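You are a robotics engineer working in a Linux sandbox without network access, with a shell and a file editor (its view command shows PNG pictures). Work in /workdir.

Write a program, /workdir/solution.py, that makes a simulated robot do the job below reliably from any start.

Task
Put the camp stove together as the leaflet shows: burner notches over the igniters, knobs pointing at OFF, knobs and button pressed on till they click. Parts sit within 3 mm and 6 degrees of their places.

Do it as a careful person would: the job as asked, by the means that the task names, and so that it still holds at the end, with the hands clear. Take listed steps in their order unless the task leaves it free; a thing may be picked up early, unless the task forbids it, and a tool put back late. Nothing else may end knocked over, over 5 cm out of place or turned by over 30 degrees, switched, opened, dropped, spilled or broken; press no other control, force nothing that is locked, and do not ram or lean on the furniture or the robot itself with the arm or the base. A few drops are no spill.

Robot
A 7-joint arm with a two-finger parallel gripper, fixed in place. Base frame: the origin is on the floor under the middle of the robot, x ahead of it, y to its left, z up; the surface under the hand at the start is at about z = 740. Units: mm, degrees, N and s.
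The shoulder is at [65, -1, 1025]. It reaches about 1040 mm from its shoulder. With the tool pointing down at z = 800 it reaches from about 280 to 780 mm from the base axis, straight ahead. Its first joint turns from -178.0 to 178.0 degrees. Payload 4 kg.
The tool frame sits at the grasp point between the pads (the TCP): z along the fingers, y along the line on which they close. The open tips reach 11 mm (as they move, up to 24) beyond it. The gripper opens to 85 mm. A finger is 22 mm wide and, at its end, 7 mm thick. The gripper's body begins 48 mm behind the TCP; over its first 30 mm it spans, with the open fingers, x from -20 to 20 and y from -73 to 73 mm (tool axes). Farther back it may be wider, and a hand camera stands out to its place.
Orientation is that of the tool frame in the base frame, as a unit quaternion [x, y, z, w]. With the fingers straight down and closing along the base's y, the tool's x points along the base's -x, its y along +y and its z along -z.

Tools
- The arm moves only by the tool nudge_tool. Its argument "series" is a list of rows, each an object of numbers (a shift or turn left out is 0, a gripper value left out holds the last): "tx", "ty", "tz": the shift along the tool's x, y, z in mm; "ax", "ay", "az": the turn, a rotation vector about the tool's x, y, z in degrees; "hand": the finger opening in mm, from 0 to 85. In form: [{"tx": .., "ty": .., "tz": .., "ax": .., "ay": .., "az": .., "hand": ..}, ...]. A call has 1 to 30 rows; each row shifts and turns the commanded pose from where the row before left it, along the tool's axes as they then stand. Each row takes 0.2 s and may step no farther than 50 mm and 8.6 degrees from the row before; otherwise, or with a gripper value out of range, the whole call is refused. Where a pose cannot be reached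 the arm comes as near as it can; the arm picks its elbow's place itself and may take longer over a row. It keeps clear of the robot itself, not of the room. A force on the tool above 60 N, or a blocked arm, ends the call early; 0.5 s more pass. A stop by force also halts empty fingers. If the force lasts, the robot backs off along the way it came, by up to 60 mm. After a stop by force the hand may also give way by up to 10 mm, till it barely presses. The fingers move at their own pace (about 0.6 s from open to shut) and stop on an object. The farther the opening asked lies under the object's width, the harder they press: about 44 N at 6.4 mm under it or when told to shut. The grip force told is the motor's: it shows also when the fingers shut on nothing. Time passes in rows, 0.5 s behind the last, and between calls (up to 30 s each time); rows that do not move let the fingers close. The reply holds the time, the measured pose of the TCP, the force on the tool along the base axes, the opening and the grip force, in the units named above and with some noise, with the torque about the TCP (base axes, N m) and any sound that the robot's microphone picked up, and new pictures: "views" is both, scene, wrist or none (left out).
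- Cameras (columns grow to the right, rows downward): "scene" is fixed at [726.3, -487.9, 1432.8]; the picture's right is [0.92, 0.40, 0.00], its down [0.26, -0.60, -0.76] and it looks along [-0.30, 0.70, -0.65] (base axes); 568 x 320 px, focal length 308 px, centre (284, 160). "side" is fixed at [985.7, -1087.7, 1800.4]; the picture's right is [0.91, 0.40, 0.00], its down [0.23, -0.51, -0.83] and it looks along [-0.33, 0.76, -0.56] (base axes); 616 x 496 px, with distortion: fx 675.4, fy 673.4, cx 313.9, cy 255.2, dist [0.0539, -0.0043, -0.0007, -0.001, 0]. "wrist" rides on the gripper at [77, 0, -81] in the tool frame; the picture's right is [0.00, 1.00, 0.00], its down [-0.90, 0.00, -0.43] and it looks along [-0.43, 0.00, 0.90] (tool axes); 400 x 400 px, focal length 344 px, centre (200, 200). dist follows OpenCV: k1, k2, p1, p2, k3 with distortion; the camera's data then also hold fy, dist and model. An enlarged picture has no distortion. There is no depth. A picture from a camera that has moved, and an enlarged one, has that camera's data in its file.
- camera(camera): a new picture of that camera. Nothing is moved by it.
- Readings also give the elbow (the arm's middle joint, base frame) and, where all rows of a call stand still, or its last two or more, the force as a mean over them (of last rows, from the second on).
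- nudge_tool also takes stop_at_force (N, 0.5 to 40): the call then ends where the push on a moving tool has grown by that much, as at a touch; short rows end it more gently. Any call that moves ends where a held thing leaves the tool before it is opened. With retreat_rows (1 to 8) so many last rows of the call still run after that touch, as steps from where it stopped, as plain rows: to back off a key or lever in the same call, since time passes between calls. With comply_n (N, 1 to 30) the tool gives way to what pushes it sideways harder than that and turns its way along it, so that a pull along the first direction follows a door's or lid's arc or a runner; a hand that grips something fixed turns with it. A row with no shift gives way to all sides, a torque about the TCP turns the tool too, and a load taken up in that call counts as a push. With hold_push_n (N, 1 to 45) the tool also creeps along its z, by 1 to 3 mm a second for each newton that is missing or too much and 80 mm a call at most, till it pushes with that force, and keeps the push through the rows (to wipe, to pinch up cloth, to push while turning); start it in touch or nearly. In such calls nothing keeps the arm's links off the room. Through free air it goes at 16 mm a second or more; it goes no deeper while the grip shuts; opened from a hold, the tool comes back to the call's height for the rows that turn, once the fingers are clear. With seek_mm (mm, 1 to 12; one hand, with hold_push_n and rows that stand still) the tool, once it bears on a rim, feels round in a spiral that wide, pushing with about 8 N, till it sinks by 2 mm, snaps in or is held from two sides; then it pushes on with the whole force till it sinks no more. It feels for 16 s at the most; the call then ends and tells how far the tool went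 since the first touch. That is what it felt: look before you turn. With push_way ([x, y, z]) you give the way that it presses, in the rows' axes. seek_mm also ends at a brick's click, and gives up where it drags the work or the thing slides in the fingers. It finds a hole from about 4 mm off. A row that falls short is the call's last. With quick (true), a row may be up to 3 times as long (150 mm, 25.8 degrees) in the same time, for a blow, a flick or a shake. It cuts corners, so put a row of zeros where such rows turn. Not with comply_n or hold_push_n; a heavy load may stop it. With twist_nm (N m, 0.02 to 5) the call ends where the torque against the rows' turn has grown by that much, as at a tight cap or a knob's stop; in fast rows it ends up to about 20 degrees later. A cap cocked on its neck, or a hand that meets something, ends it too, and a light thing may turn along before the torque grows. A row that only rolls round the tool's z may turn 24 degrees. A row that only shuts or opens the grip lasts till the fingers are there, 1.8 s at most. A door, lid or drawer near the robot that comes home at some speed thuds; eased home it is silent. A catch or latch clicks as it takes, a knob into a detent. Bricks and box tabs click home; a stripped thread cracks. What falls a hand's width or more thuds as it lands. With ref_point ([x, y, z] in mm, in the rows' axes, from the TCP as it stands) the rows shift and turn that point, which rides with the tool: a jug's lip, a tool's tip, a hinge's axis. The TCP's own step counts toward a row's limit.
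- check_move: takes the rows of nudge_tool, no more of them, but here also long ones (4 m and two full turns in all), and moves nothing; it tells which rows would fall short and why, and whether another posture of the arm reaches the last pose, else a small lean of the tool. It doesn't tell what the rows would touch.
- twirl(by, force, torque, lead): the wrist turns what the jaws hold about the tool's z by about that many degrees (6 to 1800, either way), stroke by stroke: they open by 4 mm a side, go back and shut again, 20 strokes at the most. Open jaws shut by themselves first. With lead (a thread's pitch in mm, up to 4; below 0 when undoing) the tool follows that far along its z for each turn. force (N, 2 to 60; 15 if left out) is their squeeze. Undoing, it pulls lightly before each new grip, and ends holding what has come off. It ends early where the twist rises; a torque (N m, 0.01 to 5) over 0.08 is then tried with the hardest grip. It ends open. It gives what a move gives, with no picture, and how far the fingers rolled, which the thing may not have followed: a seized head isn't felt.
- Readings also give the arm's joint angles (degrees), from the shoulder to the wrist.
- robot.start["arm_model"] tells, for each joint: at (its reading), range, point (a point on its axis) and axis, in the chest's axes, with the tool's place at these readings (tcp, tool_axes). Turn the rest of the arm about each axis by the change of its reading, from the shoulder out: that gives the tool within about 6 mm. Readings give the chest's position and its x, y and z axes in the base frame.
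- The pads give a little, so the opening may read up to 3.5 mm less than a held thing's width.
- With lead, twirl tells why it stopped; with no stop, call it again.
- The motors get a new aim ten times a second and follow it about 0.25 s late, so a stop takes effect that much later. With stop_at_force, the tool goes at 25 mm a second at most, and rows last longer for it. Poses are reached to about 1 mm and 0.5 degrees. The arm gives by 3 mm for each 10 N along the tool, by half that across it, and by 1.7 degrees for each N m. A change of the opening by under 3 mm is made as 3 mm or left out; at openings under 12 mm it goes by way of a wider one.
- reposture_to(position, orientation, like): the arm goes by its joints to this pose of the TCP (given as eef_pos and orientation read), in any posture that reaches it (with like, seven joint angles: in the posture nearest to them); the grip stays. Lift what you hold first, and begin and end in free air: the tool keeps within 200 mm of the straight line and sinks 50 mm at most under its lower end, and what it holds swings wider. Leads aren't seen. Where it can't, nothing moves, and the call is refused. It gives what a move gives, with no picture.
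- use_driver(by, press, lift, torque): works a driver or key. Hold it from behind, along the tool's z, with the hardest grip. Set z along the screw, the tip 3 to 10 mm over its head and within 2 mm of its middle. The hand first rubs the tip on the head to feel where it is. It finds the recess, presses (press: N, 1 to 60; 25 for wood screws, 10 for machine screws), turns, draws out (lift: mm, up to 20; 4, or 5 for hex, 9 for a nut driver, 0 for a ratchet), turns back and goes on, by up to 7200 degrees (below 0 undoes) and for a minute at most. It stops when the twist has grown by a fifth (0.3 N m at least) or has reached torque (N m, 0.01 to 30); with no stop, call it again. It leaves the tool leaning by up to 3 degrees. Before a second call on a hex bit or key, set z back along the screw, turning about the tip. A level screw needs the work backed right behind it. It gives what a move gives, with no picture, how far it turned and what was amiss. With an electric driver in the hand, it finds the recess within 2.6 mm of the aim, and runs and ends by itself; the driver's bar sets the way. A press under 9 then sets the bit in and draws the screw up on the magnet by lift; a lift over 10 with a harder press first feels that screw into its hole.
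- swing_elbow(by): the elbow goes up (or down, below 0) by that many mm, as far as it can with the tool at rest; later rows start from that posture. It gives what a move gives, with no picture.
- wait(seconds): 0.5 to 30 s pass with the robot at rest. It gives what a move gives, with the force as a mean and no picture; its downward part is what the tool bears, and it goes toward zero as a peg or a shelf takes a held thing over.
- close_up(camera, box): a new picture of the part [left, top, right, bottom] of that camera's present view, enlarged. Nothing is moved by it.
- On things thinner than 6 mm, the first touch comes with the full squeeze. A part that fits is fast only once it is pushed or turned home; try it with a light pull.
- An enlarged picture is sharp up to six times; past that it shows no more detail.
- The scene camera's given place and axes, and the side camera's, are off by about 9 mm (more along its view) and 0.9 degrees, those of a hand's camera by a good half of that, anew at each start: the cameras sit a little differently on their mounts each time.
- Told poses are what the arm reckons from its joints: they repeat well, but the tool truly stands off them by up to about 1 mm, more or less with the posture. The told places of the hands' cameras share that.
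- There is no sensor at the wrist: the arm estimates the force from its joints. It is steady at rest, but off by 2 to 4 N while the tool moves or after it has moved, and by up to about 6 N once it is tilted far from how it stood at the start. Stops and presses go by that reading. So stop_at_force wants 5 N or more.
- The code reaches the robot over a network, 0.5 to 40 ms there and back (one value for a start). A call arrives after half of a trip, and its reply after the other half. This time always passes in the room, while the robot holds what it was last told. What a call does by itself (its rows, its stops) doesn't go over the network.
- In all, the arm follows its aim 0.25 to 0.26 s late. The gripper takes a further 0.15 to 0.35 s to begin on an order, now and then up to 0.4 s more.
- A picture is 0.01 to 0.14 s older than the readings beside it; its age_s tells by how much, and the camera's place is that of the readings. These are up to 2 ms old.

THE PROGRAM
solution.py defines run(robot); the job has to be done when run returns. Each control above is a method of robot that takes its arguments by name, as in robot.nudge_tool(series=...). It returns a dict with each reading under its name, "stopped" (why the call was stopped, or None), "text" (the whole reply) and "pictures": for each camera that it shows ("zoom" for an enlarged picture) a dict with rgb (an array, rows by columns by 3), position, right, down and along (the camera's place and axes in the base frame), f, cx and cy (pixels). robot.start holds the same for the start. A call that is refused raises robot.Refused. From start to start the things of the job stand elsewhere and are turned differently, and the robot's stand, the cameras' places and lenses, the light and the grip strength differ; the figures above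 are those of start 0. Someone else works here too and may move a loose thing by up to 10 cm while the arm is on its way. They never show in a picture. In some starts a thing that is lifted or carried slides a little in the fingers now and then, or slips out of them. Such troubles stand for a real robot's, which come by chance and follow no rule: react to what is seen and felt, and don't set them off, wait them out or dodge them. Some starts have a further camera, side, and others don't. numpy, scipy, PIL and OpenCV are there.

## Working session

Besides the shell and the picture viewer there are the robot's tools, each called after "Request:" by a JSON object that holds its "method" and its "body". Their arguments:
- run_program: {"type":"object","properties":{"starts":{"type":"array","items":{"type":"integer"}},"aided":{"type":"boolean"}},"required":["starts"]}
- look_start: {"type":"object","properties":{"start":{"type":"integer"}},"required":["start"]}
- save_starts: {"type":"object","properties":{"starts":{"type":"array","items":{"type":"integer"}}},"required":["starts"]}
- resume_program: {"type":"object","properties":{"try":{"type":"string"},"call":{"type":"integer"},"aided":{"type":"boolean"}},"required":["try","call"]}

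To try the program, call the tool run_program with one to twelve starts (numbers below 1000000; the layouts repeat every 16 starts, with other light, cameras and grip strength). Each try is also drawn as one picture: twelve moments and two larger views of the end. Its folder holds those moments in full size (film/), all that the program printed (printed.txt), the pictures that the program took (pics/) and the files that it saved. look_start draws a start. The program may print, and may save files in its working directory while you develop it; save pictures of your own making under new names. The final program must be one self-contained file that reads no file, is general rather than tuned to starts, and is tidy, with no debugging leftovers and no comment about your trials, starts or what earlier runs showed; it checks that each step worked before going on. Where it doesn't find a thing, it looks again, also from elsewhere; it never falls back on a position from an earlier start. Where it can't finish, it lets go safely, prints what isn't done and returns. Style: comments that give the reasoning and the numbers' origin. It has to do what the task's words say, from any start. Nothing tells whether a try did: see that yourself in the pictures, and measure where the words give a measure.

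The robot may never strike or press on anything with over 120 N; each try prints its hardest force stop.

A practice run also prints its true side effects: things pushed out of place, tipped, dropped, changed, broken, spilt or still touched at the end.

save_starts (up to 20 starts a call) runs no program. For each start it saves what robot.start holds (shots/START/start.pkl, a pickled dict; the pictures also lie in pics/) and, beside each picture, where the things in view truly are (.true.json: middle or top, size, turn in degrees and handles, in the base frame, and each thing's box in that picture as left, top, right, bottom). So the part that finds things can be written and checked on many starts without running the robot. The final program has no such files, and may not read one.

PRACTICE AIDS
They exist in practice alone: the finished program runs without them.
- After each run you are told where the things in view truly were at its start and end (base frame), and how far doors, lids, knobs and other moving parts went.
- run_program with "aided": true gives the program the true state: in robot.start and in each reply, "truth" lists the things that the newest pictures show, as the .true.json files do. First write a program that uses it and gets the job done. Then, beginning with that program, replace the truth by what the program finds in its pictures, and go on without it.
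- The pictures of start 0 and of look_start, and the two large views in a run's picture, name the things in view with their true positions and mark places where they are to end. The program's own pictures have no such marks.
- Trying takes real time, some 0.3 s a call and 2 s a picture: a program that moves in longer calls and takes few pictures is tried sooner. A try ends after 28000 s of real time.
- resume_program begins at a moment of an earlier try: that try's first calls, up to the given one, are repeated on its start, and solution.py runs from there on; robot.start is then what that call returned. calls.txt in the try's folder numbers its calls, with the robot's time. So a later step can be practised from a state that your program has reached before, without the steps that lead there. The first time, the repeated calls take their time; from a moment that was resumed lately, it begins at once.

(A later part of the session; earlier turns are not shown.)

```bash
cd /workdir; wc -l src/*.py dev/*.py; cat src/1_shapes.py
```

```text
   438 src/1_shapes.py
   292 src/2_vision.py
   165 src/3_arm.py
   309 src/4_scene.py
   132 src/5_plan.py
   330 src/6_job.py
    52 dev/ba.py
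    36 dev/ba_parts.py
    40 dev/ba_parts2.py
    45 dev/ba_parts3.py
    36 dev/ba_stove.py
    35 dev/ba_stove2.py
    62 dev/base.py
    99 dev/dbg.py
    31 dev/det.py
    13 dev/det2.py
    83 dev/drops.py
    22 dev/e1.py
    25 dev/e2.py
    48 dev/e3.py
    32 dev/e4.py
    58 dev/fall.py
    45 dev/lib.py
    14 dev/mont.py
    33 dev/off.py
     1 dev/only_knobs.py
     5 dev/only_prepare.py
    24 dev/plan.py
    22 dev/plan2.py
    18 dev/q1.py
    15 dev/q2.py
    24 dev/q3.py
     8 dev/q4.py
    16 dev/q5.py
    17 dev/q6.py
    14 dev/q7.py
     6 dev/score.py
    19 dev/t_survey.py
    40 dev/teeth.py
  2704 total
"""Put the camp stove together in the order of its leaflet.

Drip bowls, burner heads, flame caps, pan supports, knobs, igniter button.

Everything is found by laying edge models of the stove and its parts over pictures of the
hand camera. A held part and its seat are measured from one and the same pose just above
the seat, so that errors of the arm and of the camera's mount cancel. Each part is felt
home by force and looked at again before the next one is fetched.

Units are mm, degrees, N and s. Poses are 4 x 4 matrices in the robot's base frame.
"""
import copy
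import dataclasses
import functools
import heapq
import itertools
import re

import cv2
import numpy as np
from scipy.optimize import least_squares
from scipy.spatial.transform import Rotation


class Trouble(Exception):
    """A step did not work out; the message says what was seen or felt."""


# ---------------------------------------------------------------------------- geometry

UP = np.array([0.0, 0.0, 1.0])
inv = np.linalg.inv
norm = np.linalg.norm


def frame(place=(0, 0, 0), turn=(0, 0, 0)):
    """A pose from a place and a rotation vector."""
    pose = np.eye(4)
    pose[:3, :3] = cv2.Rodrigues(np.radians(np.asarray(turn, float)))[0]
    pose[:3, 3] = place
    return pose


def level(place=(0, 0, 0), yaw=0.0):
    return frame(place, (0, 0, yaw))


def pointing_down(place, yaw, tilt=0.0):
    """A tool pose with x towards yaw; a tilt swings the fingers to the camera's side."""
    return level(place, yaw) @ np.diag([1.0, -1, -1, 1]) @ frame(turn=(0, tilt, 0))


def shifted(pose, by):
    return frame(by) @ pose


def carry(pose, points):
    """Points of a pose's own frame, in the frame that the pose is given in."""
    return np.asarray(points, float) @ pose[:3, :3].T + pose[:3, 3]


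def turn_of(pose):
    return np.degrees(Rotation.from_matrix(pose[:3, :3]).as_rotvec())


def azimuth(vector):
    return np.degrees(np.arctan2(vector[1], vector[0]))


def yaw_of(pose):
    return azimuth(pose[:, 0])


def tilt_of(pose):
    return np.degrees(np.arccos(np.clip(pose[2, 2], -1, 1)))


def wrap(angle, period=360.0):
    return (angle + period / 2) % period - period / 2


def steps(span, step):
    """Offsets from -span to span that include zero."""
    count = int(round(span / step))
    return np.arange(-count, count + 1) * step


def grid(*axes):
    return np.array(list(itertools.product(*axes)), float)


# ------------------------------------------------------------------------------ shapes

# An edge shows from everywhere, only where its outer side faces the eye (the foot of a
# wall), or only where it faces away (a rounded edge, which is sharp as an outline alone).
# A part that has toppled also shows the edges under it and the outline of its round wall.
ALWAYS, FACING, AWAY, UNDER, OUTLINE = range(5)


class Shape:
    """The edges that a thing shows, and upright tubes and boxes that fill its body."""

    def __init__(self, spacing=1.5):
        self.spacing = spacing
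        self.points = np.zeros((0, 3))
        self.tangents = np.zeros((0, 3))
        self.sides = np.zeros(0, int)
        self.tubes = []
        self.boxes = []

    def _add(self, points, tangents, side):
        self.points = np.vstack([self.points, points])
        self.tangents = np.vstack([self.tangents, tangents])
        self.sides = np.append(self.sides, np.full(len(points), side))

    def circle(self, radius, z, side=ALWAYS, at=(0, 0), count=None):
        count = count or max(16, int(2 * np.pi * radius / self.spacing))
        angle = (np.arange(count) + 0.5) * 2 * np.pi / count
        cos, sin = np.cos(angle), np.sin(angle)
        points = np.column_stack([at[0] + radius * cos, at[1] + radius * sin, 0 * cos + z])
        self._add(points, np.column_stack([-sin, cos, 0 * cos]), side)

    def line(self, start, end, side=ALWAYS, spacing=None):
        """A straight edge; its outer side is on the right, seen from above."""
        start, way = np.array(start, float), np.subtract(end, start)
        count = max(2, int(norm(way) / (spacing or self.spacing)))
        along = (np.arange(count)[:, None] + 0.5) / count
        self._add(start + along * way, np.tile(way / norm(way), (count, 1)), side)

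    def rectangle(self, x0, x1, half, z, side=ALWAYS, yaw=0.0, corner=0.0, spacing=None):
        """A level rectangle along x, turned by yaw, without its rounded corners."""
        corners = carry(level(yaw=yaw),
                        [(x0, -half, z), (x1, -half, z), (x1, half, z), (x0, half, z)])
        for start, end in zip(corners, np.roll(corners, -1, 0)):
            cut = corner * (end - start) / norm(end - start)
            self.line(start + cut, end - cut, side, spacing)

    def wall(self, radius, z0, z1):
        for yaw in range(0, 360, 12):
            self.line(*carry(level(yaw=yaw), [(radius, 0, z0), (radius, 0, z1)]), OUTLINE)

    def tube(self, inner, outer, z0, z1, at=(0, 0)):
        self.tubes.append((np.array(at, float), inner, outer, z0, z1))

    def box(self, low, high, yaw=0.0):
        pose = level(yaw=yaw) @ frame(np.add(low, high) / 2)
        self.boxes.append((inv(pose), np.abs(np.subtract(high, low)) / 2))

    def shown(self, eye):
        """The indices of the edge points that show from eye, unless a body hides them."""
        rays = eye - self.points
        facing = (np.cross(self.tangents, UP) * rays).sum(1) >= 0
        below, aslant = rays[:, 2] < 0, norm(rays[:, :2], axis=1)
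        # Of a wall's lines, 12 degrees apart, the one that the ray grazes is its outline.
        grazed = (np.abs((self.points * rays)[:, :2].sum(1))
                  < np.sin(np.radians(6)) * aslant * norm(self.points[:, :2], axis=1))
        return np.flatnonzero(np.choose(self.sides, [
            True, facing | below, facing == below, below, grazed & (aslant > 1.5 * rays[:, 2])]))

    def round_part(self):
        """The same shape with only those edges that stay the same when it turns on its axis."""
        other = copy.copy(self)
        keep = np.abs((self.points * self.tangents)[:, :2].sum(1)) < 1e-6
        other.points, other.tangents = self.points[keep], self.tangents[keep]
        other.sides = self.sides[keep]
        return other

    def hides(self, eye, points):
        """Which of the points lie behind or in the body, seen from eye."""
        skin = 0.2  # keeps an edge from being hidden by the very body it lies on
        hidden = np.zeros(len(points), bool)
        ray = eye - points + 1e-9
        for at, inner, outer, z0, z1 in self.tubes:
            ends = (np.array([[z0 + skin], [z1 - skin]]) - points[:, 2]) / ray[:, 2]
            first, last = np.clip(np.sort(ends, 0), 0, 1)
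            start, way = points[:, :2] - at, ray[:, :2]
            nearest = np.clip(-(start * way).sum(1) / (way * way).sum(1), first, last)
            radii = [norm(start + t[:, None] * way, axis=1) for t in (nearest, first, last)]
            hidden |= ((last > first) & (radii[0] < outer - skin)
                       & (np.maximum(radii[1], radii[2]) > inner + skin))
        for into, half in self.boxes:
            start, way = carry(into, points), ray @ into[:3, :3].T
            ends = np.sort([(skin - half - start) / way, (half - skin - start) / way], 0)
            hidden |= np.maximum(ends[0].max(1), 0) < np.minimum(ends[1].min(1), 1)
        return hidden

    def distance(self, points):
        """The least distance of the points from the body; below zero inside it."""
        excesses = [np.abs(carry(into, points)) - half for into, half in self.boxes]
        for at, inner, outer, z0, z1 in self.tubes:
            radius, z = norm(points[:, :2] - at, axis=1), points[:, 2]
            beside = np.maximum(radius - outer, inner - radius) if inner else radius - outer
            excesses.append(np.column_stack([beside, np.maximum(z - z1, z0 - z)]))
        return min((norm(np.maximum(e, 0), axis=1) + np.minimum(e.max(1), 0)).min()
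                   for e in excesses)


# The kit's dimensions were triangulated with the hand camera, to about 0.2 mm. A thing's
# origin is the middle of its underside. The stove's x runs along its front towards the
# small burner and its y to its back, which is where the OFF marks lie from the stems.
STOVE_HALF = np.array([210.0, 135.0])
STOVE_TOP, WELL_FLOOR = 70.0, 50.0
STEM_FOOT, STEM_TOP = 73.0, 83.5
LARGE, SMALL = (-103.0, 35.0), (103.0, 35.0)
LEFT_STEM, MIDDLE_STEM, RIGHT_STEM = (-103.0, -98.0), (0.0, -98.0), (103.0, -98.0)
LEG_RADIUS = 86.0
DIAGONALS = (45, 135, 225, 315)


def stove_shape():
    shape = Shape(3.0)
    shape.rectangle(-STOVE_HALF[0], STOVE_HALF[0], STOVE_HALF[1], STOVE_TOP, spacing=7)
    shape.box((*-STOVE_HALF, 0), (*STOVE_HALF, WELL_FLOOR))
    shape.box((-7, 135, 20), (7, 152, 50))  # gas inlet
    # The top leaves a square free round each burner, which a tube narrows to the well.
    for x0, y0, x1, y1 in ((-210, -135, 210, -25), (-210, 95, 210, 135), (-210, -26, -163, 96),
                           (-43, -26, 43, 96), (163, -26, 210, 96)):
        shape.box((x0, y0, 0), (x1, y1, STOVE_TOP))
    for burner, well, pedestal in ((LARGE, 60.1, 22.0), (SMALL, 50.1, 15.0)):
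        shape.tube(well, 88, 0, STOVE_TOP, burner)
        shape.tube(0, pedestal, 0, STOVE_TOP, burner)
        shape.circle(well, STOVE_TOP, at=burner)
        shape.circle(pedestal, STOVE_TOP, at=burner, count=48)
        shape.circle(8.25, 81.3, at=burner, count=24)  # the jet and its chamfer
        shape.circle(10.0, 79.4, at=burner, count=24)
        shape.tube(0, 10.0, STOVE_TOP, 79.4, burner)
        shape.tube(0, 8.25, 79.0, 81.3, burner)
        igniter = (burner[0], burner[1] - pedestal - 4)
        shape.circle(2.25, 77.3, at=igniter, count=8)
        shape.tube(0, 2.25, 0, 77.3, igniter)
        for yaw in DIAGONALS:
            socket = burner + level(yaw=yaw)[:2, 0] * LEG_RADIUS
            shape.circle(8.45, 77.0, at=socket, count=24)
            shape.circle(8.45, STOVE_TOP, FACING, at=socket, count=24)
            shape.circle(4.75, 77.0, at=socket)
            shape.tube(4.75, 8.45, STOVE_TOP, 77.0, socket)
    for stem in (LEFT_STEM, MIDDLE_STEM, RIGHT_STEM):
        shape.circle(7.85, STEM_FOOT, at=stem, count=36)
        shape.circle(2.3, STEM_TOP, at=stem, count=12)
        shape.circle(3.5, STEM_FOOT, FACING, at=stem)
        shape.tube(0, 3.5, STEM_FOOT, STEM_TOP - 1.2, stem)
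    return shape


def bowl_shape(rim, hole):
    """A floor with a hole, a cone, a flat flange and an upright lip 2.5 mm thick."""
    shape = Shape(3.0)
    for radius, z in ((rim, 26.7), (rim - 2.5, 26.7), (rim - 11.5, 18.7), (rim - 16.6, 2.7),
                      (hole, 2.7)):
        shape.circle(radius, z)
    shape.circle(rim - 2.5, 18.9, AWAY)
    for radius, z in ((rim, 16.5), (rim - 14, 0), (hole, 0)):
        shape.circle(radius, z, UNDER)
    shape.tube(rim - 2.5, rim, 16.5, 26.7)
    shape.tube(rim - 11.5, rim, 16.5, 18.7)
    shape.tube(rim - 14, rim - 10, 2.7, 11)
    shape.tube(hole, rim - 14, 0, 2.7)
    return shape


def head_shape(radius):
    """A toothed ring with a chamfered boss; the notch, 7.1 mm wide, lies towards -y."""
    shape, boss, half = Shape(), radius - 7.25, 3.55
    shape.circle(radius, 0, FACING)
    shape.circle(boss, 14, FACING)
    shape.circle(boss, 18.5)
    shape.circle(boss - 1.5, 20)
    shape.circle(10.6, 20)
    shape.circle(10.6, 0, UNDER)
    shape.wall(radius, 0, 14)
    back, mouth = -radius + 6.8, -np.sqrt(radius ** 2 - half ** 2)
    for x in (-half, half):
        shape.line((x, back, 14), (x, mouth, 14), spacing=0.3)
    shape.line((-half, back, 14), (half, back, 14), spacing=0.6)
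    shape.tube(10.6, boss, 0, 18.5)
    shape.tube(10.6, boss - 1.5, 18, 20)
    shape.tube(10.6, radius, 0, 14)
    return shape


def puck_shape(radius, height, chamfer, hollow):
    """A flame cap or the button: a cylinder with a chamfered top and a hollow under it."""
    shape = Shape(radius / 16)
    shape.circle(radius, 0, FACING)
    shape.circle(radius, height - chamfer)
    shape.circle(radius - chamfer, height)
    shape.circle(hollow, 0, UNDER)
    shape.wall(radius, 0, height - chamfer)
    shape.tube(0, radius, 0, height - chamfer)
    shape.tube(0, radius - chamfer, 0, height)
    return shape


def support_shape():
    """A ring on four legs, each with a prong on top that points inwards."""
    shape = Shape(4.0)
    shape.circle(89.4, 22.0)
    shape.circle(82.4, 22.5)
    shape.circle(89.4, 16, FACING)
    shape.circle(82.4, 16, AWAY)
    shape.tube(82.4, 89.4, 16, 22.5)
    for yaw in DIAGONALS:
        leg = level(yaw=yaw)[:2, 0] * LEG_RADIUS
        shape.rectangle(34.3, 88.6, 2.75, 40.2, AWAY, yaw, 1.0, spacing=1.5)
        shape.rectangle(34.3, 81.0, 2.75, 30.6, FACING, yaw, 1.0, spacing=1.5)
        shape.circle(3.9, 1.2, FACING, at=leg)
        shape.box((34.3, -2.75, 30.6), (88.6, 2.75, 40.2), yaw)
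        shape.tube(0, 3.9, 1.2, 32, leg)
    return shape


def knob_shape():
    """A disc with a bar across it; the white pointer on the bar lies towards +y."""
    shape = Shape(1.2)
    shape.circle(18.8, 0.2, FACING)
    shape.circle(18.8, 11.5)
    shape.circle(17.6, 12.7)
    shape.circle(4.8, 0, UNDER)
    shape.wall(18.8, 0, 11.5)
    shape.rectangle(-17.6, 17.6, 5.75, 26.3, AWAY, 90, 2.0)
    shape.rectangle(3.1, 18.1, 1.5, 27.5, ALWAYS, 90, 0.2, spacing=0.6)
    shape.tube(0, 18.8, 0, 11.5)
    shape.tube(0, 17.6, 11, 12.7)
    shape.box((-5.75, -17.6, 12), (5.75, 17.6, 26.3))
    return shape


STOVE = stove_shape()

# The hand camera as the robot tells it; its true mount is measured at the start.
CAMERA_TILT = 25.48
CAMERA = frame((76.8, 0, -80.5), (0, -CAMERA_TILT, 0)) @ level(yaw=90)
PAD_HALF = 11.0


def tip_depth(opening):
    """How far the fingertips reach beyond the TCP, as felt by touching a table."""
    return np.interp(opening, (0, 12, 25, 45, 60, 70, 85), (23.4, 24, 23.4, 21.1, 18.5, 16, 10.7))


@functools.lru_cache(None)
def hand_shape(opening):
    """Boxes round fingers, links, camera and wrist; its points cover their faces."""
    shape, half, tip = Shape(), opening / 2, tip_depth(opening)
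    blocks = [((-20, -73, -110), (20, 73, -52)), ((-58, -18, -120), (-35, 18, -80)),
              ((-48, -48, -360), (48, 48, -95))]
    for side in (-1, 1):
        blocks += [((-PAD_HALF, side * half, tip - 16), (PAD_HALF, side * (half + 7.5), tip)),
                   ((-12, side * half, tip - 40), (12, side * (half + 12), tip - 16)),
                   ((-20, side * half, -52), (20, side * (half + 31), tip - 38))]
    for low, high in blocks:
        shape.box(low, high)
    blocks += [((60, -22, -110), (102, 22, -76)), ((40, -45, -175), (92, 45, -120))]
    for low, high in blocks:
        apart = 6 + (tip - high[2]) / 6  # closest near the fingertips
        points = grid(*(np.linspace(a, b, int(abs(b - a) / apart) + 2) for a, b in zip(low, high)))
        shape.points = np.vstack([shape.points, points[((points == low) | (points == high)).any(1)]])
    return shape


@dataclasses.dataclass(eq=False)
class Kind:
    """What is known of one sort of part."""
    name: str
    shape: Shape
    radius: float
    height: float
    rings: list  # (radius, z) of the circles by which it is spotted from afar
    period: int  # the turn after which it looks the same again; 0 for a round part
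    look: str  # 'dark', 'red' or 'metal'
    width: float  # the thickness that the fingers take
    band: tuple  # the heights between which they take it
    grips: list  # (x, y, yaw, cost): where they take it, and the direction of the tool's x
    seat_z: float  # the height of its underside when it is home
    lead: float  # how far above that it first meets the stove
    clicks: bool = False


ALL_ROUND = range(0, 360, 15)


def grips_at(radius, directions, turns, cost=0.0):
    """Grips at a radius, with the tool's x turned from the outward direction."""
    return [(*level(yaw=direction)[:2, 0] * radius, direction + turn, cost)
            for direction in directions for turn in turns]


def bowl_kind(name, rim, hole):
    # Wider than the gripper, so it is held by its lip, right down to the flange. The
    # flange's underside, 16.5 mm up, comes to lie on the stove's top.
    return Kind(name, bowl_shape(rim, hole), rim, 26.7,
                rings=[(rim - 1.2, 27), (rim - 11.5, 20), (rim - 16.6, 3), (hole, 3)],
                period=0, look='metal', width=2.5, band=(19.3, 26.7),
                grips=grips_at(rim - 1.25, ALL_ROUND, (-90, 90)), seat_z=STOVE_TOP - 16.5, lead=28)


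def head_kind(name, radius):
    # If it can be done, the notch stays 35 degrees off the pads and on the camera's side.
    turns = range(-55, 56, 10)
    grips = (grips_at(0, [-90], turns) + grips_at(0, [90], turns, cost=3)
             + grips_at(0, [0, 180], range(-25, 26, 10), cost=12))
    return Kind(name, head_shape(radius), radius, 20,
                rings=[(radius - 1, 14), (radius - 8, 20), (10.6, 20)],
                period=360, look='metal', width=2 * radius, band=(2.5, 14),
                grips=grips, seat_z=STOVE_TOP, lead=11.3)


def cap_kind(name, radius):
    # Its recess goes over the head's boss, 6 mm high.
    return Kind(name, puck_shape(radius, 11, 1.5, radius - 6.2), radius, 11, rings=[(radius, 10)],
                period=0, look='dark', width=2 * radius, band=(1.8, 9.5),
                grips=grips_at(0, ALL_ROUND, [0]), seat_z=STOVE_TOP + 14, lead=6)


LARGE_BOWL = bowl_kind('large drip bowl', 67.3, 32.9)
SMALL_BOWL = bowl_kind('small drip bowl', 57.3, 25.9)
LARGE_HEAD = head_kind('large burner head', 29.0)
SMALL_HEAD = head_kind('small burner head', 22.0)
LARGE_CAP = cap_kind('large flame cap', 29.5)
SMALL_CAP = cap_kind('small flame cap', 22.5)
# Held by a prong's inner end, which is nearest to its centre of weight.
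SUPPORT = Kind('pan support', support_shape(), 90, 41, rings=[(89.4, 20), (82.4, 20)],
               period=90, look='dark', width=5.5, band=(28.0, 40.2),
               grips=grips_at(48, DIAGONALS, (0, 180)), seat_z=STOVE_TOP, lead=7)
# Held by its disc, which leaves the hand's yaw free; the bar passes between the fingers.
KNOB = Kind('knob', knob_shape(), 18.8, 27.5, rings=[(18.6, 10)],
            period=360, look='dark', width=37.6, band=(2.5, 11.5),
            grips=grips_at(0, ALL_ROUND, [0]), seat_z=STEM_FOOT, lead=10.5, clicks=True)
BUTTON = Kind('igniter button', puck_shape(10, 18, 2, 4.8), 10, 18, rings=[(10, 14)],
              period=0, look='red', width=20.0, band=(4.0, 16),
              grips=grips_at(0, ALL_ROUND, [0]), seat_z=STEM_FOOT, lead=10.5, clicks=True)

# The leaflet's steps 2 to 7. Every part goes on unturned in the stove's frame, which puts
# the notches over the igniters, the legs into the sockets and the pointers at OFF.
STEPS = [(LARGE_BOWL, LARGE), (SMALL_BOWL, SMALL), (LARGE_HEAD, LARGE), (SMALL_HEAD, SMALL),
         (LARGE_CAP, LARGE), (SMALL_CAP, SMALL), (SUPPORT, LARGE), (SUPPORT, SMALL),
         (KNOB, LEFT_STEM), (KNOB, RIGHT_STEM), (BUTTON, MIDDLE_STEM)]
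KINDS = list(dict.fromkeys(kind for kind, _ in STEPS))
```

```bash
cd /workdir; cat src/2_vision.py src/3_arm.py
```

```text
# ------------------------------------------------------------------------------ vision

def sample(image, pixels):
    """The image's values at an array of (column, row) pairs with two leading axes."""
    pixels = np.clip(pixels, -1e4, 1e4).astype(np.float32)
    return cv2.remap(image, pixels[..., 0], pixels[..., 1], cv2.INTER_LINEAR)


def edge_field(image, valid=None):
    """Thinned edges as (cos, sin) of twice their normal's angle, and the grain's slope.

    Doubling the angle makes the sense of the contrast irrelevant, and an edge counts
    about one as soon as it stands out of the grain, so that light hardly matters.
    """
    dx, dy = cv2.Sobel(image, -1, 1, 0) / 8, cv2.Sobel(image, -1, 0, 1) / 8
    xx, yy, xy = (dx * dx).sum(2), (dy * dy).sum(2), (dx * dy).sum(2)
    slope = np.sqrt(xx + yy)
    valid = np.ones(slope.shape, bool) if valid is None else valid
    grain = max(0.0015, float(np.median(slope[valid]))) if valid.any() else 1.0
    angle = 0.5 * np.arctan2(2 * xy, xx - yy)
    across = np.dstack([np.cos(angle), np.sin(angle)])
    pixels = np.dstack(np.meshgrid(np.arange(slope.shape[1]), np.arange(slope.shape[0])))
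    ridge = valid & (slope >= sample(slope, pixels + across))
    ridge &= slope > sample(slope, pixels - across)
    weight = ridge / (xx + yy + (3 * grain) ** 2)
    return (np.dstack([xx - yy, 2 * xy]) * weight[..., None]).astype(np.float32), grain


def spread(field, sigma):
    """An edge field widened to sigma pixels, with a lone edge still counting one."""
    wide = cv2.GaussianBlur(field, (0, 0), sigma) * np.float32(np.sqrt(2 * np.pi) * sigma)
    return wide / np.maximum(1, norm(wide, axis=2, keepdims=True))


class Picture:
    """One picture with its camera. mount corrects the told camera; opening is the hand's."""

    def __init__(self, data, mount=np.eye(4), opening=None):
        self.rgb = np.ascontiguousarray(data['rgb'])
        axes = np.column_stack([data['right'], data['down'], data['along']])
        self.told = frame(data['position'], np.degrees(Rotation.from_matrix(axes).as_rotvec()))
        self.mount = mount
        self.focal = data['f']
        self.middle = np.array([data['cx'], data['cy']]) - 0.5
        self.size = np.array(self.rgb.shape[1::-1])
        # The square root evens out the contrast of edges in the light and in the shade.
        self.image = cv2.GaussianBlur(np.sqrt(self.rgb.astype(np.float32) / 255), (0, 0), 0.8)
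        self.field, self.grain = edge_field(self.image)
        self.tool = self.told @ inv(CAMERA)
        self.hand = [] if opening is None else [(hand_shape(round(opening)), self.tool)]

    @property
    def camera(self):
        return self.told @ self.mount

    def project(self, points, camera=None):
        """Pixels of points. The side camera's slight distortion is left out."""
        seen = carry(inv(self.camera if camera is None else camera), points)
        return seen[..., :2] / np.maximum(seen[..., 2:], 1.0) * self.focal + self.middle

    def inside(self, pixels):
        return ((pixels > 3) & (pixels < self.size - 4)).all(-1)

    def scale(self, points):
        """Pixels per mm at the points."""
        return self.focal / np.median(carry(inv(self.camera), points)[..., 2])

    def ground(self, z):
        """Where the picture's middle lies on the level z."""
        eye, along = self.camera[:3, 3], self.camera[:3, 2]
        return eye + along * (z - eye[2]) / along[2]

    def unhidden(self, points, bodies):
        eye, clear = self.camera[:3, 3], self.inside(self.project(points))
        for shape, pose in list(bodies) + self.hand:
            into = inv(pose)
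            clear[clear] = ~shape.hides(carry(into, eye), carry(into, points[clear]))
        return clear

    def edges(self, shape, pose, bodies):
        """The shape's edge points that show here: which they are, and their normals."""
        points, tangents = carry(pose, shape.points), shape.tangents @ pose[:3, :3].T
        which = shape.shown(carry(inv(pose), self.camera[:3, 3]))
        which = which[self.unhidden(points[which], [(shape, pose)] + list(bodies))]
        way = self.project(points[which] + 0.1 * tangents[which]) - self.project(points[which])
        return which, way[:, ::-1] * [1, -1] / (norm(way, axis=1, keepdims=True) + 1e-12)

    def nearest_edges(self, pixels, normals, window):
        """How far along each normal, within window pixels, an edge lies; nan if none."""
        offsets = steps(window + 1.5, 0.5)
        lines = pixels[:, None] + offsets[:, None] * normals[:, None]
        beside = 1.2 * normals[:, None, ::-1] * [1, -1]
        left, middle, right = (sample(self.image, lines + k * beside) for k in (-1, 0, 1))
        profile = (left + middle + right) / 3
        slope = norm(profile[:, 2:] - profile[:, :-2], axis=2)
        before, here, after = slope[:, :-2], slope[:, 1:-1], slope[:, 2:]
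        askew = norm(right - left, axis=2)[:, 2:-2] / 2.4
        offsets = offsets[2:-2]
        peak = (here >= before) & (here > after) & (here > 2 * self.grain) & (askew < 0.6 * here)
        merit = peak * np.minimum(here, 12 * self.grain) * np.exp(-(offsets / window) ** 2)
        best = np.arange(len(pixels)), merit.argmax(1)
        bend = np.minimum(before[best] - 2 * here[best] + after[best], -1e-9)
        found = offsets[best[1]] + 0.25 * (before[best] - after[best]) / bend
        return np.where(merit[best] > 0, found, np.nan)

    def from_above(self, image, centre, half, z, cell):
        """An image laid on the level z round centre: the map, its points, where it holds."""
        xs, ys = np.meshgrid(centre[0] + steps(half, cell), centre[1] + steps(half, cell))
        points = np.dstack([xs, ys, 0 * xs + z])
        pixels = self.project(points)
        return sample(image, pixels), points, self.inside(pixels)


def rank_poses(shape, guesses, shifts, picture, bodies, tolerance):
    """(score, pose) with the best of the shifts for each guess, best first.

    The score is the share of the shown edges that have a like edge within tolerance mm.
    """
    field = spread(picture.field, max(0.8, tolerance * picture.scale(guesses[0][None, :3, 3])))
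    ranked = []
    for guess in guesses:
        which, normals = picture.edges(shape, guess, bodies)
        if len(which) < 12:
            continue
        some = slice(None, None, 1 + len(which) // 500)
        points, (nx, ny) = carry(guess, shape.points[which[some]]), normals[some].T
        found = sample(field, picture.project(points + shifts[:, None]))
        scores = (found[..., 0] * (nx * nx - ny * ny) + found[..., 1] * 2 * nx * ny).mean(1)
        ranked.append((scores.max(), shifted(guess, shifts[scores.argmax()])))
    return sorted(ranked, key=lambda entry: -entry[0])


class Fit:
    """A fitted pose, the share of the edges that were found, and the pose's spread."""

    def __init__(self, pose, quality=0.0, spread=np.full(6, np.inf)):
        self.pose, self.quality, self.spread = pose, quality, spread


# As the task tells, the hand camera is about 5 mm and 0.5 degrees off, more along its view.
MOUNT_DOUBT = (5, 5, 10, 0.5, 0.5, 0.5)


def refine(shape, pose, pictures, bodies, doubt, windows=(1.0, 0.6, 0.35, 0.35), expected=None,
           axes=np.eye(4), mount_too=False):
    """Pull a shape's edges on to those of the pictures, by robust least squares.

    The pose stays near expected (else near itself) as far as doubt says: three shifts and
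    three turns, about axes that are given in the shape's frame. windows are the search
    widths in mm, round by round. With mount_too the pictures' mount is fitted as well.
    """
    expected = pose if expected is None else expected
    doubt = np.concatenate([doubt, MOUNT_DOUBT if mount_too else []])
    mount = pictures[0].mount
    away = inv(expected @ axes) @ pose @ axes
    state = np.concatenate([away[:3, 3], turn_of(away), mount[:3, 3], turn_of(mount)])
    state = state[:len(doubt)]

    def placed(values):
        thing = expected @ axes @ frame(values[:3], values[3:6]) @ inv(axes)
        return thing, frame(values[6:9], values[9:]) if mount_too else mount

    for window in windows:
        pose, mount = placed(state)
        probes = [placed(state + 1e-3 * unit) for unit in np.eye(len(state))]
        rows, shown, matched = [], 0, 0
        for picture in pictures:
            picture.mount = mount
            which, normals = picture.edges(shape, pose, bodies)
            if len(which) < 12:
                continue
            points = shape.points[which]
            pixels, scale = picture.project(carry(pose, points)), picture.scale(carry(pose, points))
            reach = max(1.5, window * scale)
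            gaps = picture.nearest_edges(pixels, normals, reach)
            slopes = [((picture.project(carry(thing, points), picture.told @ other) - pixels)
                       * normals).sum(1) / 1e-3 for thing, other in probes]
            # Errors along an edge go together, so a picture counts as 60 points at most.
            noise = max(0.35, 0.06 * scale)
            trust = np.full(len(gaps), min(1.0, 60 / len(gaps)) / noise ** 2)
            softness = np.full(len(gaps), max(noise, 0.3 * reach))
            rows.append(np.column_stack([gaps, trust, softness] + slopes)[~np.isnan(gaps)])
            shown += len(gaps)
            matched += (np.abs(gaps) < max(0.9, 0.25 * scale)).sum()
        if shown < 12:
            return Fit(pose)
        rows, change = np.vstack(rows), np.zeros(len(state))
        (gaps, trust, softness), slopes = rows[:, :3].T, rows[:, 3:]
        for _ in range(6):
            weighted = slopes.T * trust / (1 + ((gaps - slopes @ change) / softness) ** 2)
            normal = weighted @ slopes + np.diag(doubt ** -2.0)
            change = np.linalg.solve(normal, weighted @ gaps - state / doubt ** 2)
        state = state + change
    pose, mount = placed(state)
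    for picture in pictures:
        picture.mount = mount
    return Fit(pose, matched / shown, np.sqrt(np.diag(inv(normal)))[:6])


def peaks(scores, count, apart):
    """The indices of a map's highest values, at least apart cells from each other."""
    scores = scores.astype(np.float32)
    for _ in range(count):
        row, column = np.unravel_index(scores.argmax(), scores.shape)
        yield row, column
        cv2.circle(scores, (int(column), int(row)), int(apart), -1e9, -1)


def green_plates(picture, centre, half, z, cell):
    """(score, pose) of the places where a green plate of the stove's size shows."""
    red, green, blue = cv2.GaussianBlur(picture.rgb.astype(np.float32) + 4, (0, 0), 1).T
    # The enamel has half as much green again as red; table and wall have less than red.
    greenness = np.clip((np.log(green / np.maximum(red, 0.9 * blue)).T - 0.03) / 0.15, 0, 1)
    plan, points, _ = picture.from_above(greenness, centre, half, z + STOVE_TOP, cell)
    patch = np.dstack(np.meshgrid(steps(290, cell), steps(290, cell)))
    yaws, maps = np.arange(0, 180, 3), []
    for yaw in yaws:
        beyond = (np.abs(patch @ level(yaw=yaw)[:2, :2]) - STOVE_HALF).max(2)
        plate, border = beyond < 0, (beyond >= 0) & (beyond < 40)
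        kernel = plate / plate.sum() - border / border.sum()
        maps.append(cv2.filter2D(plan, -1, kernel, borderType=cv2.BORDER_CONSTANT))
    best, which = np.max(maps, 0), np.argmax(maps, 0)
    return [(best[at], level((*points[at][:2], z), yaws[which[at]]))
            for at in peaks(best, 2, 300 / cell) if best[at] > 0.2]


def spot_rings(picture, kinds, z, bodies):
    """(score, kind, place) wherever the circles of a kind of part show on the level z."""
    cell = 1.0
    centre = picture.ground(z)
    half = min(300.0, 0.62 * picture.size[0] / picture.scale(centre[None]))

    @functools.lru_cache(None)
    def field_at(height):
        plan, points, valid = picture.from_above(picture.image, centre, half, z + height, cell)
        coarse = points[::5, ::5]
        clear = picture.unhidden(coarse.reshape(-1, 3), bodies).reshape(coarse.shape[:2])
        clear = cv2.resize(clear.astype(np.uint8), valid.shape, interpolation=cv2.INTER_NEAREST)
        return spread(edge_field(plan, valid & (clear > 0))[0], 1.2), points

    spots = []
    for kind in kinds:
        scores = 0
        for radius, height in kind.rings:
            field, points = field_at(height)
            x, y = np.meshgrid(steps(radius + 2, cell), steps(radius + 2, cell))
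            ring = np.maximum(0, 1 - np.abs(np.hypot(x, y) - radius) / cell)
            angle = 2 * np.arctan2(y, x)
            for channel, wave in enumerate((np.cos(angle), np.sin(angle))):
                scores += cv2.filter2D(field[..., channel], -1, ring * wave / ring.sum(),
                                       borderType=cv2.BORDER_CONSTANT) / len(kind.rings)
        spots += [(float(scores[at]), kind, np.array([*points[at][:2], z]))
                  for at in peaks(scores, 3, kind.radius / cell) if scores[at] > 0.4]
    return spots


def has_look(picture, kind, place):
    """Whether the colour at a place is a kind's, measured against what lies round it."""
    angles = np.radians(np.arange(0, 360, 10))
    circle = np.column_stack([np.cos(angles), np.sin(angles), 0 * angles])

    def colour(radii, z):
        pixels = picture.project(np.vstack([place + r * circle + z * UP for r in radii]))
        pixels = pixels[picture.inside(pixels)]
        return np.median(sample(picture.image, pixels[None])[0], 0) ** 2 if len(pixels) else 1

    hollow = kind.width < kind.radius / 4
    radii = [kind.radius - 4] if hollow else [0.5 * kind.radius, 0.75 * kind.radius]
    tone = colour(radii, kind.rings[0][1]) / colour([kind.radius + 12, kind.radius + 18], 0)
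    tone = tone * np.ones(3)
    # Black parts have 0.2 to 0.6 of the table's brightness and bare metal 0.8 or more.
    if kind.look == 'red':
        return tone[0] > 1.25 * tone[1]
    return tone.mean() < 0.7 if kind.look == 'dark' else tone.mean() > 0.55


def search(shape, guesses, picture, bodies, span, turn):
    """The best (score, pose) within span mm and turn degrees of the guesses, coarse to fine."""
    reach = norm(shape.points[:, :2], axis=1).max()
    while True:
        step = max(0.6, span / 8)
        turn_step = np.degrees(1.3 * step / reach)
        poses = [guess @ level(yaw=yaw) for guess in guesses for yaw in steps(turn, turn_step)]
        shifts = grid(steps(span, step), steps(span, step), [0])
        ranked = rank_poses(shape, poses, shifts, picture, bodies, 0.7 * step)
        if not ranked:
            return 0.0, guesses[0]
        if step < 1.3:
            return ranked[0]
        guesses, span, turn = [ranked[0][1]], 2 * step, min(turn, 1.5 * turn_step)


# --------------------------------------------------------------------------------- arm

def signed_angle(start, end, axis):
    return np.degrees(np.arctan2(np.cross(start, end) @ axis, start @ end))


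class Arm:
    """Moves to poses, takes pictures and keeps the last readings."""

    def __init__(self, robot):
        self.robot, self.reading = robot, robot.start
        self.mount = np.eye(4)
        self.clicked = False
        model = robot.start['arm_model']
        joints = np.array(model['point']) + robot.start['chest position']
        self.shoulder = np.array([*joints[0, :2], joints[1, 2]])
        self.upper, self.fore = norm(joints[3] - joints[1]), norm(joints[5] - joints[3])
        self.hand = norm(np.subtract(model['tcp'], model['point'][5]))

    @property
    def pose(self):
        turn = Rotation.from_quat(self.reading['orientation']).as_rotvec()
        return frame(self.reading['eef_pos'], np.degrees(turn))

    @property
    def opening(self):
        return self.reading['gripper_width']

    def posture(self, pose):
        """The seven joint angles that reach a pose with the elbow straight up, or None."""
        wrist = pose[:3, 3] - self.hand * pose[:3, 2] - self.shoulder
        span, out = norm(wrist), np.hypot(*wrist[:2])
        bend = (span ** 2 - self.upper ** 2 - self.fore ** 2) / (2 * self.upper * self.fore)
        if abs(bend) > 1 or out < 200:
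            return None
        elbow = np.arccos(bend)
        pitch = np.arctan2(out, wrist[2]) - np.arcsin(self.fore * np.sin(elbow) / span)
        radial = np.array([*wrist[:2] / out, 0])
        forearm = np.sin(pitch + elbow) * radial + np.cos(pitch + elbow) * UP
        hinge = np.cross(forearm, pose[:3, 2])
        return np.array([azimuth(wrist), np.degrees(pitch), 0, np.degrees(elbow),
                         signed_angle(np.cross(UP, radial), hinge, -forearm),
                         np.degrees(np.arctan2(norm(hinge), forearm @ pose[:3, 2])),
                         signed_angle(hinge, -pose[:3, 1], -pose[:3, 2])])

    def strain(self, pose):
        """A cost that grows towards the joints' ends, a straight elbow or a straight wrist."""
        joints = self.posture(pose)
        if joints is None:
            return np.inf
        base, _, _, elbow, roll, wrist, spin = np.abs(joints)
        if not (20 < elbow < 142 and 16 < wrist < 112 and spin < 166 and base < 165 and roll < 100):
            return np.inf
        return sum(max(0.0, excess) ** 2 for excess in (
            (48 - elbow) / 16, (elbow - 130) / 10, (35 - wrist) / 15, (spin - 135) / 25))

    def within_reach(self, pose):
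        """A pose, moved in or out on its level until the elbow is bent by 18 to 144 degrees."""
        wrist = pose[:3, 3] - self.hand * pose[:3, 2] - self.shoulder
        spans = (self.upper ** 2 + self.fore ** 2
                 + 2 * self.upper * self.fore * np.cos(np.radians([144, 18])))
        out = np.hypot(*wrist[:2])
        allowed = np.clip(out, *np.sqrt(np.maximum(spans - wrist[2] ** 2, 200 ** 2)))
        return shifted(pose, wrist * [1, 1, 0] * (allowed / out - 1))

    def path(self, start, end, step, spin=None):
        """Poses from start to end, a row apart, that never wind the wrist past its stop.

        The tool's yaw is counted from the direction in which the arm points, on the
        branch that the last joint is on (spin is its reading at the start).
        """
        ends = []
        for pose, last in ((start, spin), (end, None)):
            if last is None:
                joints = self.posture(pose)
                last = 0.0 if joints is None else joints[6]
            outward = azimuth(pose[:3, 3] - self.shoulder)
            yaw = outward + last + wrap(yaw_of(pose) - outward - last)
            lean = turn_of(inv(pointing_down((0, 0, 0), yaw)) @ pose)
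            ends.append(np.concatenate([pose[:3, 3], [yaw], lean]))
        way = ends[1] - ends[0]
        least = int(max(norm(way[:3]) / step, (abs(way[3]) + norm(way[4:])) / 8)) + 1
        for count in range(least, 4 * least + 4):
            between = (ends[0] + way * k / count for k in range(1, count))
            poses = [self.within_reach(pointing_down(at[:3], at[3]) @ frame(turn=at[4:]))
                     for at in between] + [end]
            if norm(np.diff([pose[:3, 3] for pose in [start] + poses], axis=0), axis=1).max() < 49:
                return poses
        raise Trouble('there was no way to a pose')

    def nudge(self, rows, **options):
        """Run rows and tell why they were stopped. A catch snaps as it takes and pops open."""
        self.reading = self.robot.nudge_tool(series=rows, **options)
        for sound in re.findall('click|snap|pop', str(self.reading.get('heard'))):
            self.clicked = sound != 'pop'
        return self.reading['stopped']

    def rows(self, poses):
        rows = []
        for before, after in zip([self.pose] + poses, poses):
            step = inv(before) @ after
            values = np.concatenate([step[:3, 3], turn_of(step)])
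            rows.append(dict(zip(('tx', 'ty', 'tz', 'ax', 'ay', 'az'), values.tolist())))
        return rows

    def route(self, pose, step):
        return self.rows(self.path(self.pose, pose, step, self.reading['joint angles'][6]))

    def move(self, pose, step=45.0, opening=None):
        """Go to a pose through free air; a last still row lets the arm come to rest.

        Rows follow the tool's axes, which are up to half a degree off what was commanded,
        so a long way can end some mm off and is then finished in a second go.
        """
        for _ in range(2):
            rows = self.route(pose, step) + [{}]
            if opening is not None:
                rows[0]['hand'] = float(opening)
            for first in range(0, len(rows), 30):
                if self.nudge(rows[first:first + 30]):
                    raise Trouble('a move was stopped: ' + self.reading['stopped'])
            if norm(self.pose[:3, 3] - pose[:3, 3]) < 4:
                return
        raise Trouble('the arm fell short of a pose')

    def feel(self, pose, step, force=8.0):
        """Go to a pose and stop at a touch. The force reads up to 4 N off in motion."""
        stopped = self.nudge(self.route(pose, step)[:30], stop_at_force=force)
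        return bool(stopped)

    def push(self, force, **options):
        """Bear straight down with a force."""
        self.nudge([{}] * 6, hold_push_n=force, push_way=(-self.pose[2, :3]).tolist(), **options)

    def grip(self, opening):
        self.nudge([{'hand': float(opening)}, {}, {}])

    def raise_elbow(self, pose):
        """Go to a pose by the joints, which undoes the elbow's sideways drift."""
        quaternion = Rotation.from_matrix(pose[:3, :3]).as_quat()
        try:
            self.reading = self.robot.reposture_to(
                position=pose[:3, 3].tolist(), orientation=quaternion.tolist(),
                like=self.posture(pose).tolist())
        except self.robot.Refused:
            self.move(pose)

    def picture(self, camera='wrist'):
        data = self.robot.camera(camera=camera)['pictures'][camera]
        return Picture(data, self.mount, self.opening) if camera == 'wrist' else Picture(data)

    def close_up(self, points, margin):
        """An enlarged picture of the hand camera round some points, margin mm wider."""
        view = self.robot.start['pictures']['wrist']
        size = view['rgb'].shape[0]
        seen = carry(inv(self.pose @ CAMERA @ self.mount), points)
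        pixels = np.clip(seen[:, :2] / seen[:, 2:] * view['f'] + [view['cx'], view['cy']], 0, size)
        half = np.ptp(pixels, axis=0).max() / 2 + margin * view['f'] / seen[:, 2].mean()
        half = np.clip(half, size / 12, size / 2)  # six times is the sharpest it gets
        middle = np.clip((pixels.min(0) + pixels.max(0)) / 2, half, size - half)
        box = np.concatenate([middle - half, middle + half]).clip(0, size).tolist()
        reply = self.robot.close_up(camera='wrist', box=box)
        return Picture(reply['pictures']['zoom'], self.mount, self.opening)
```

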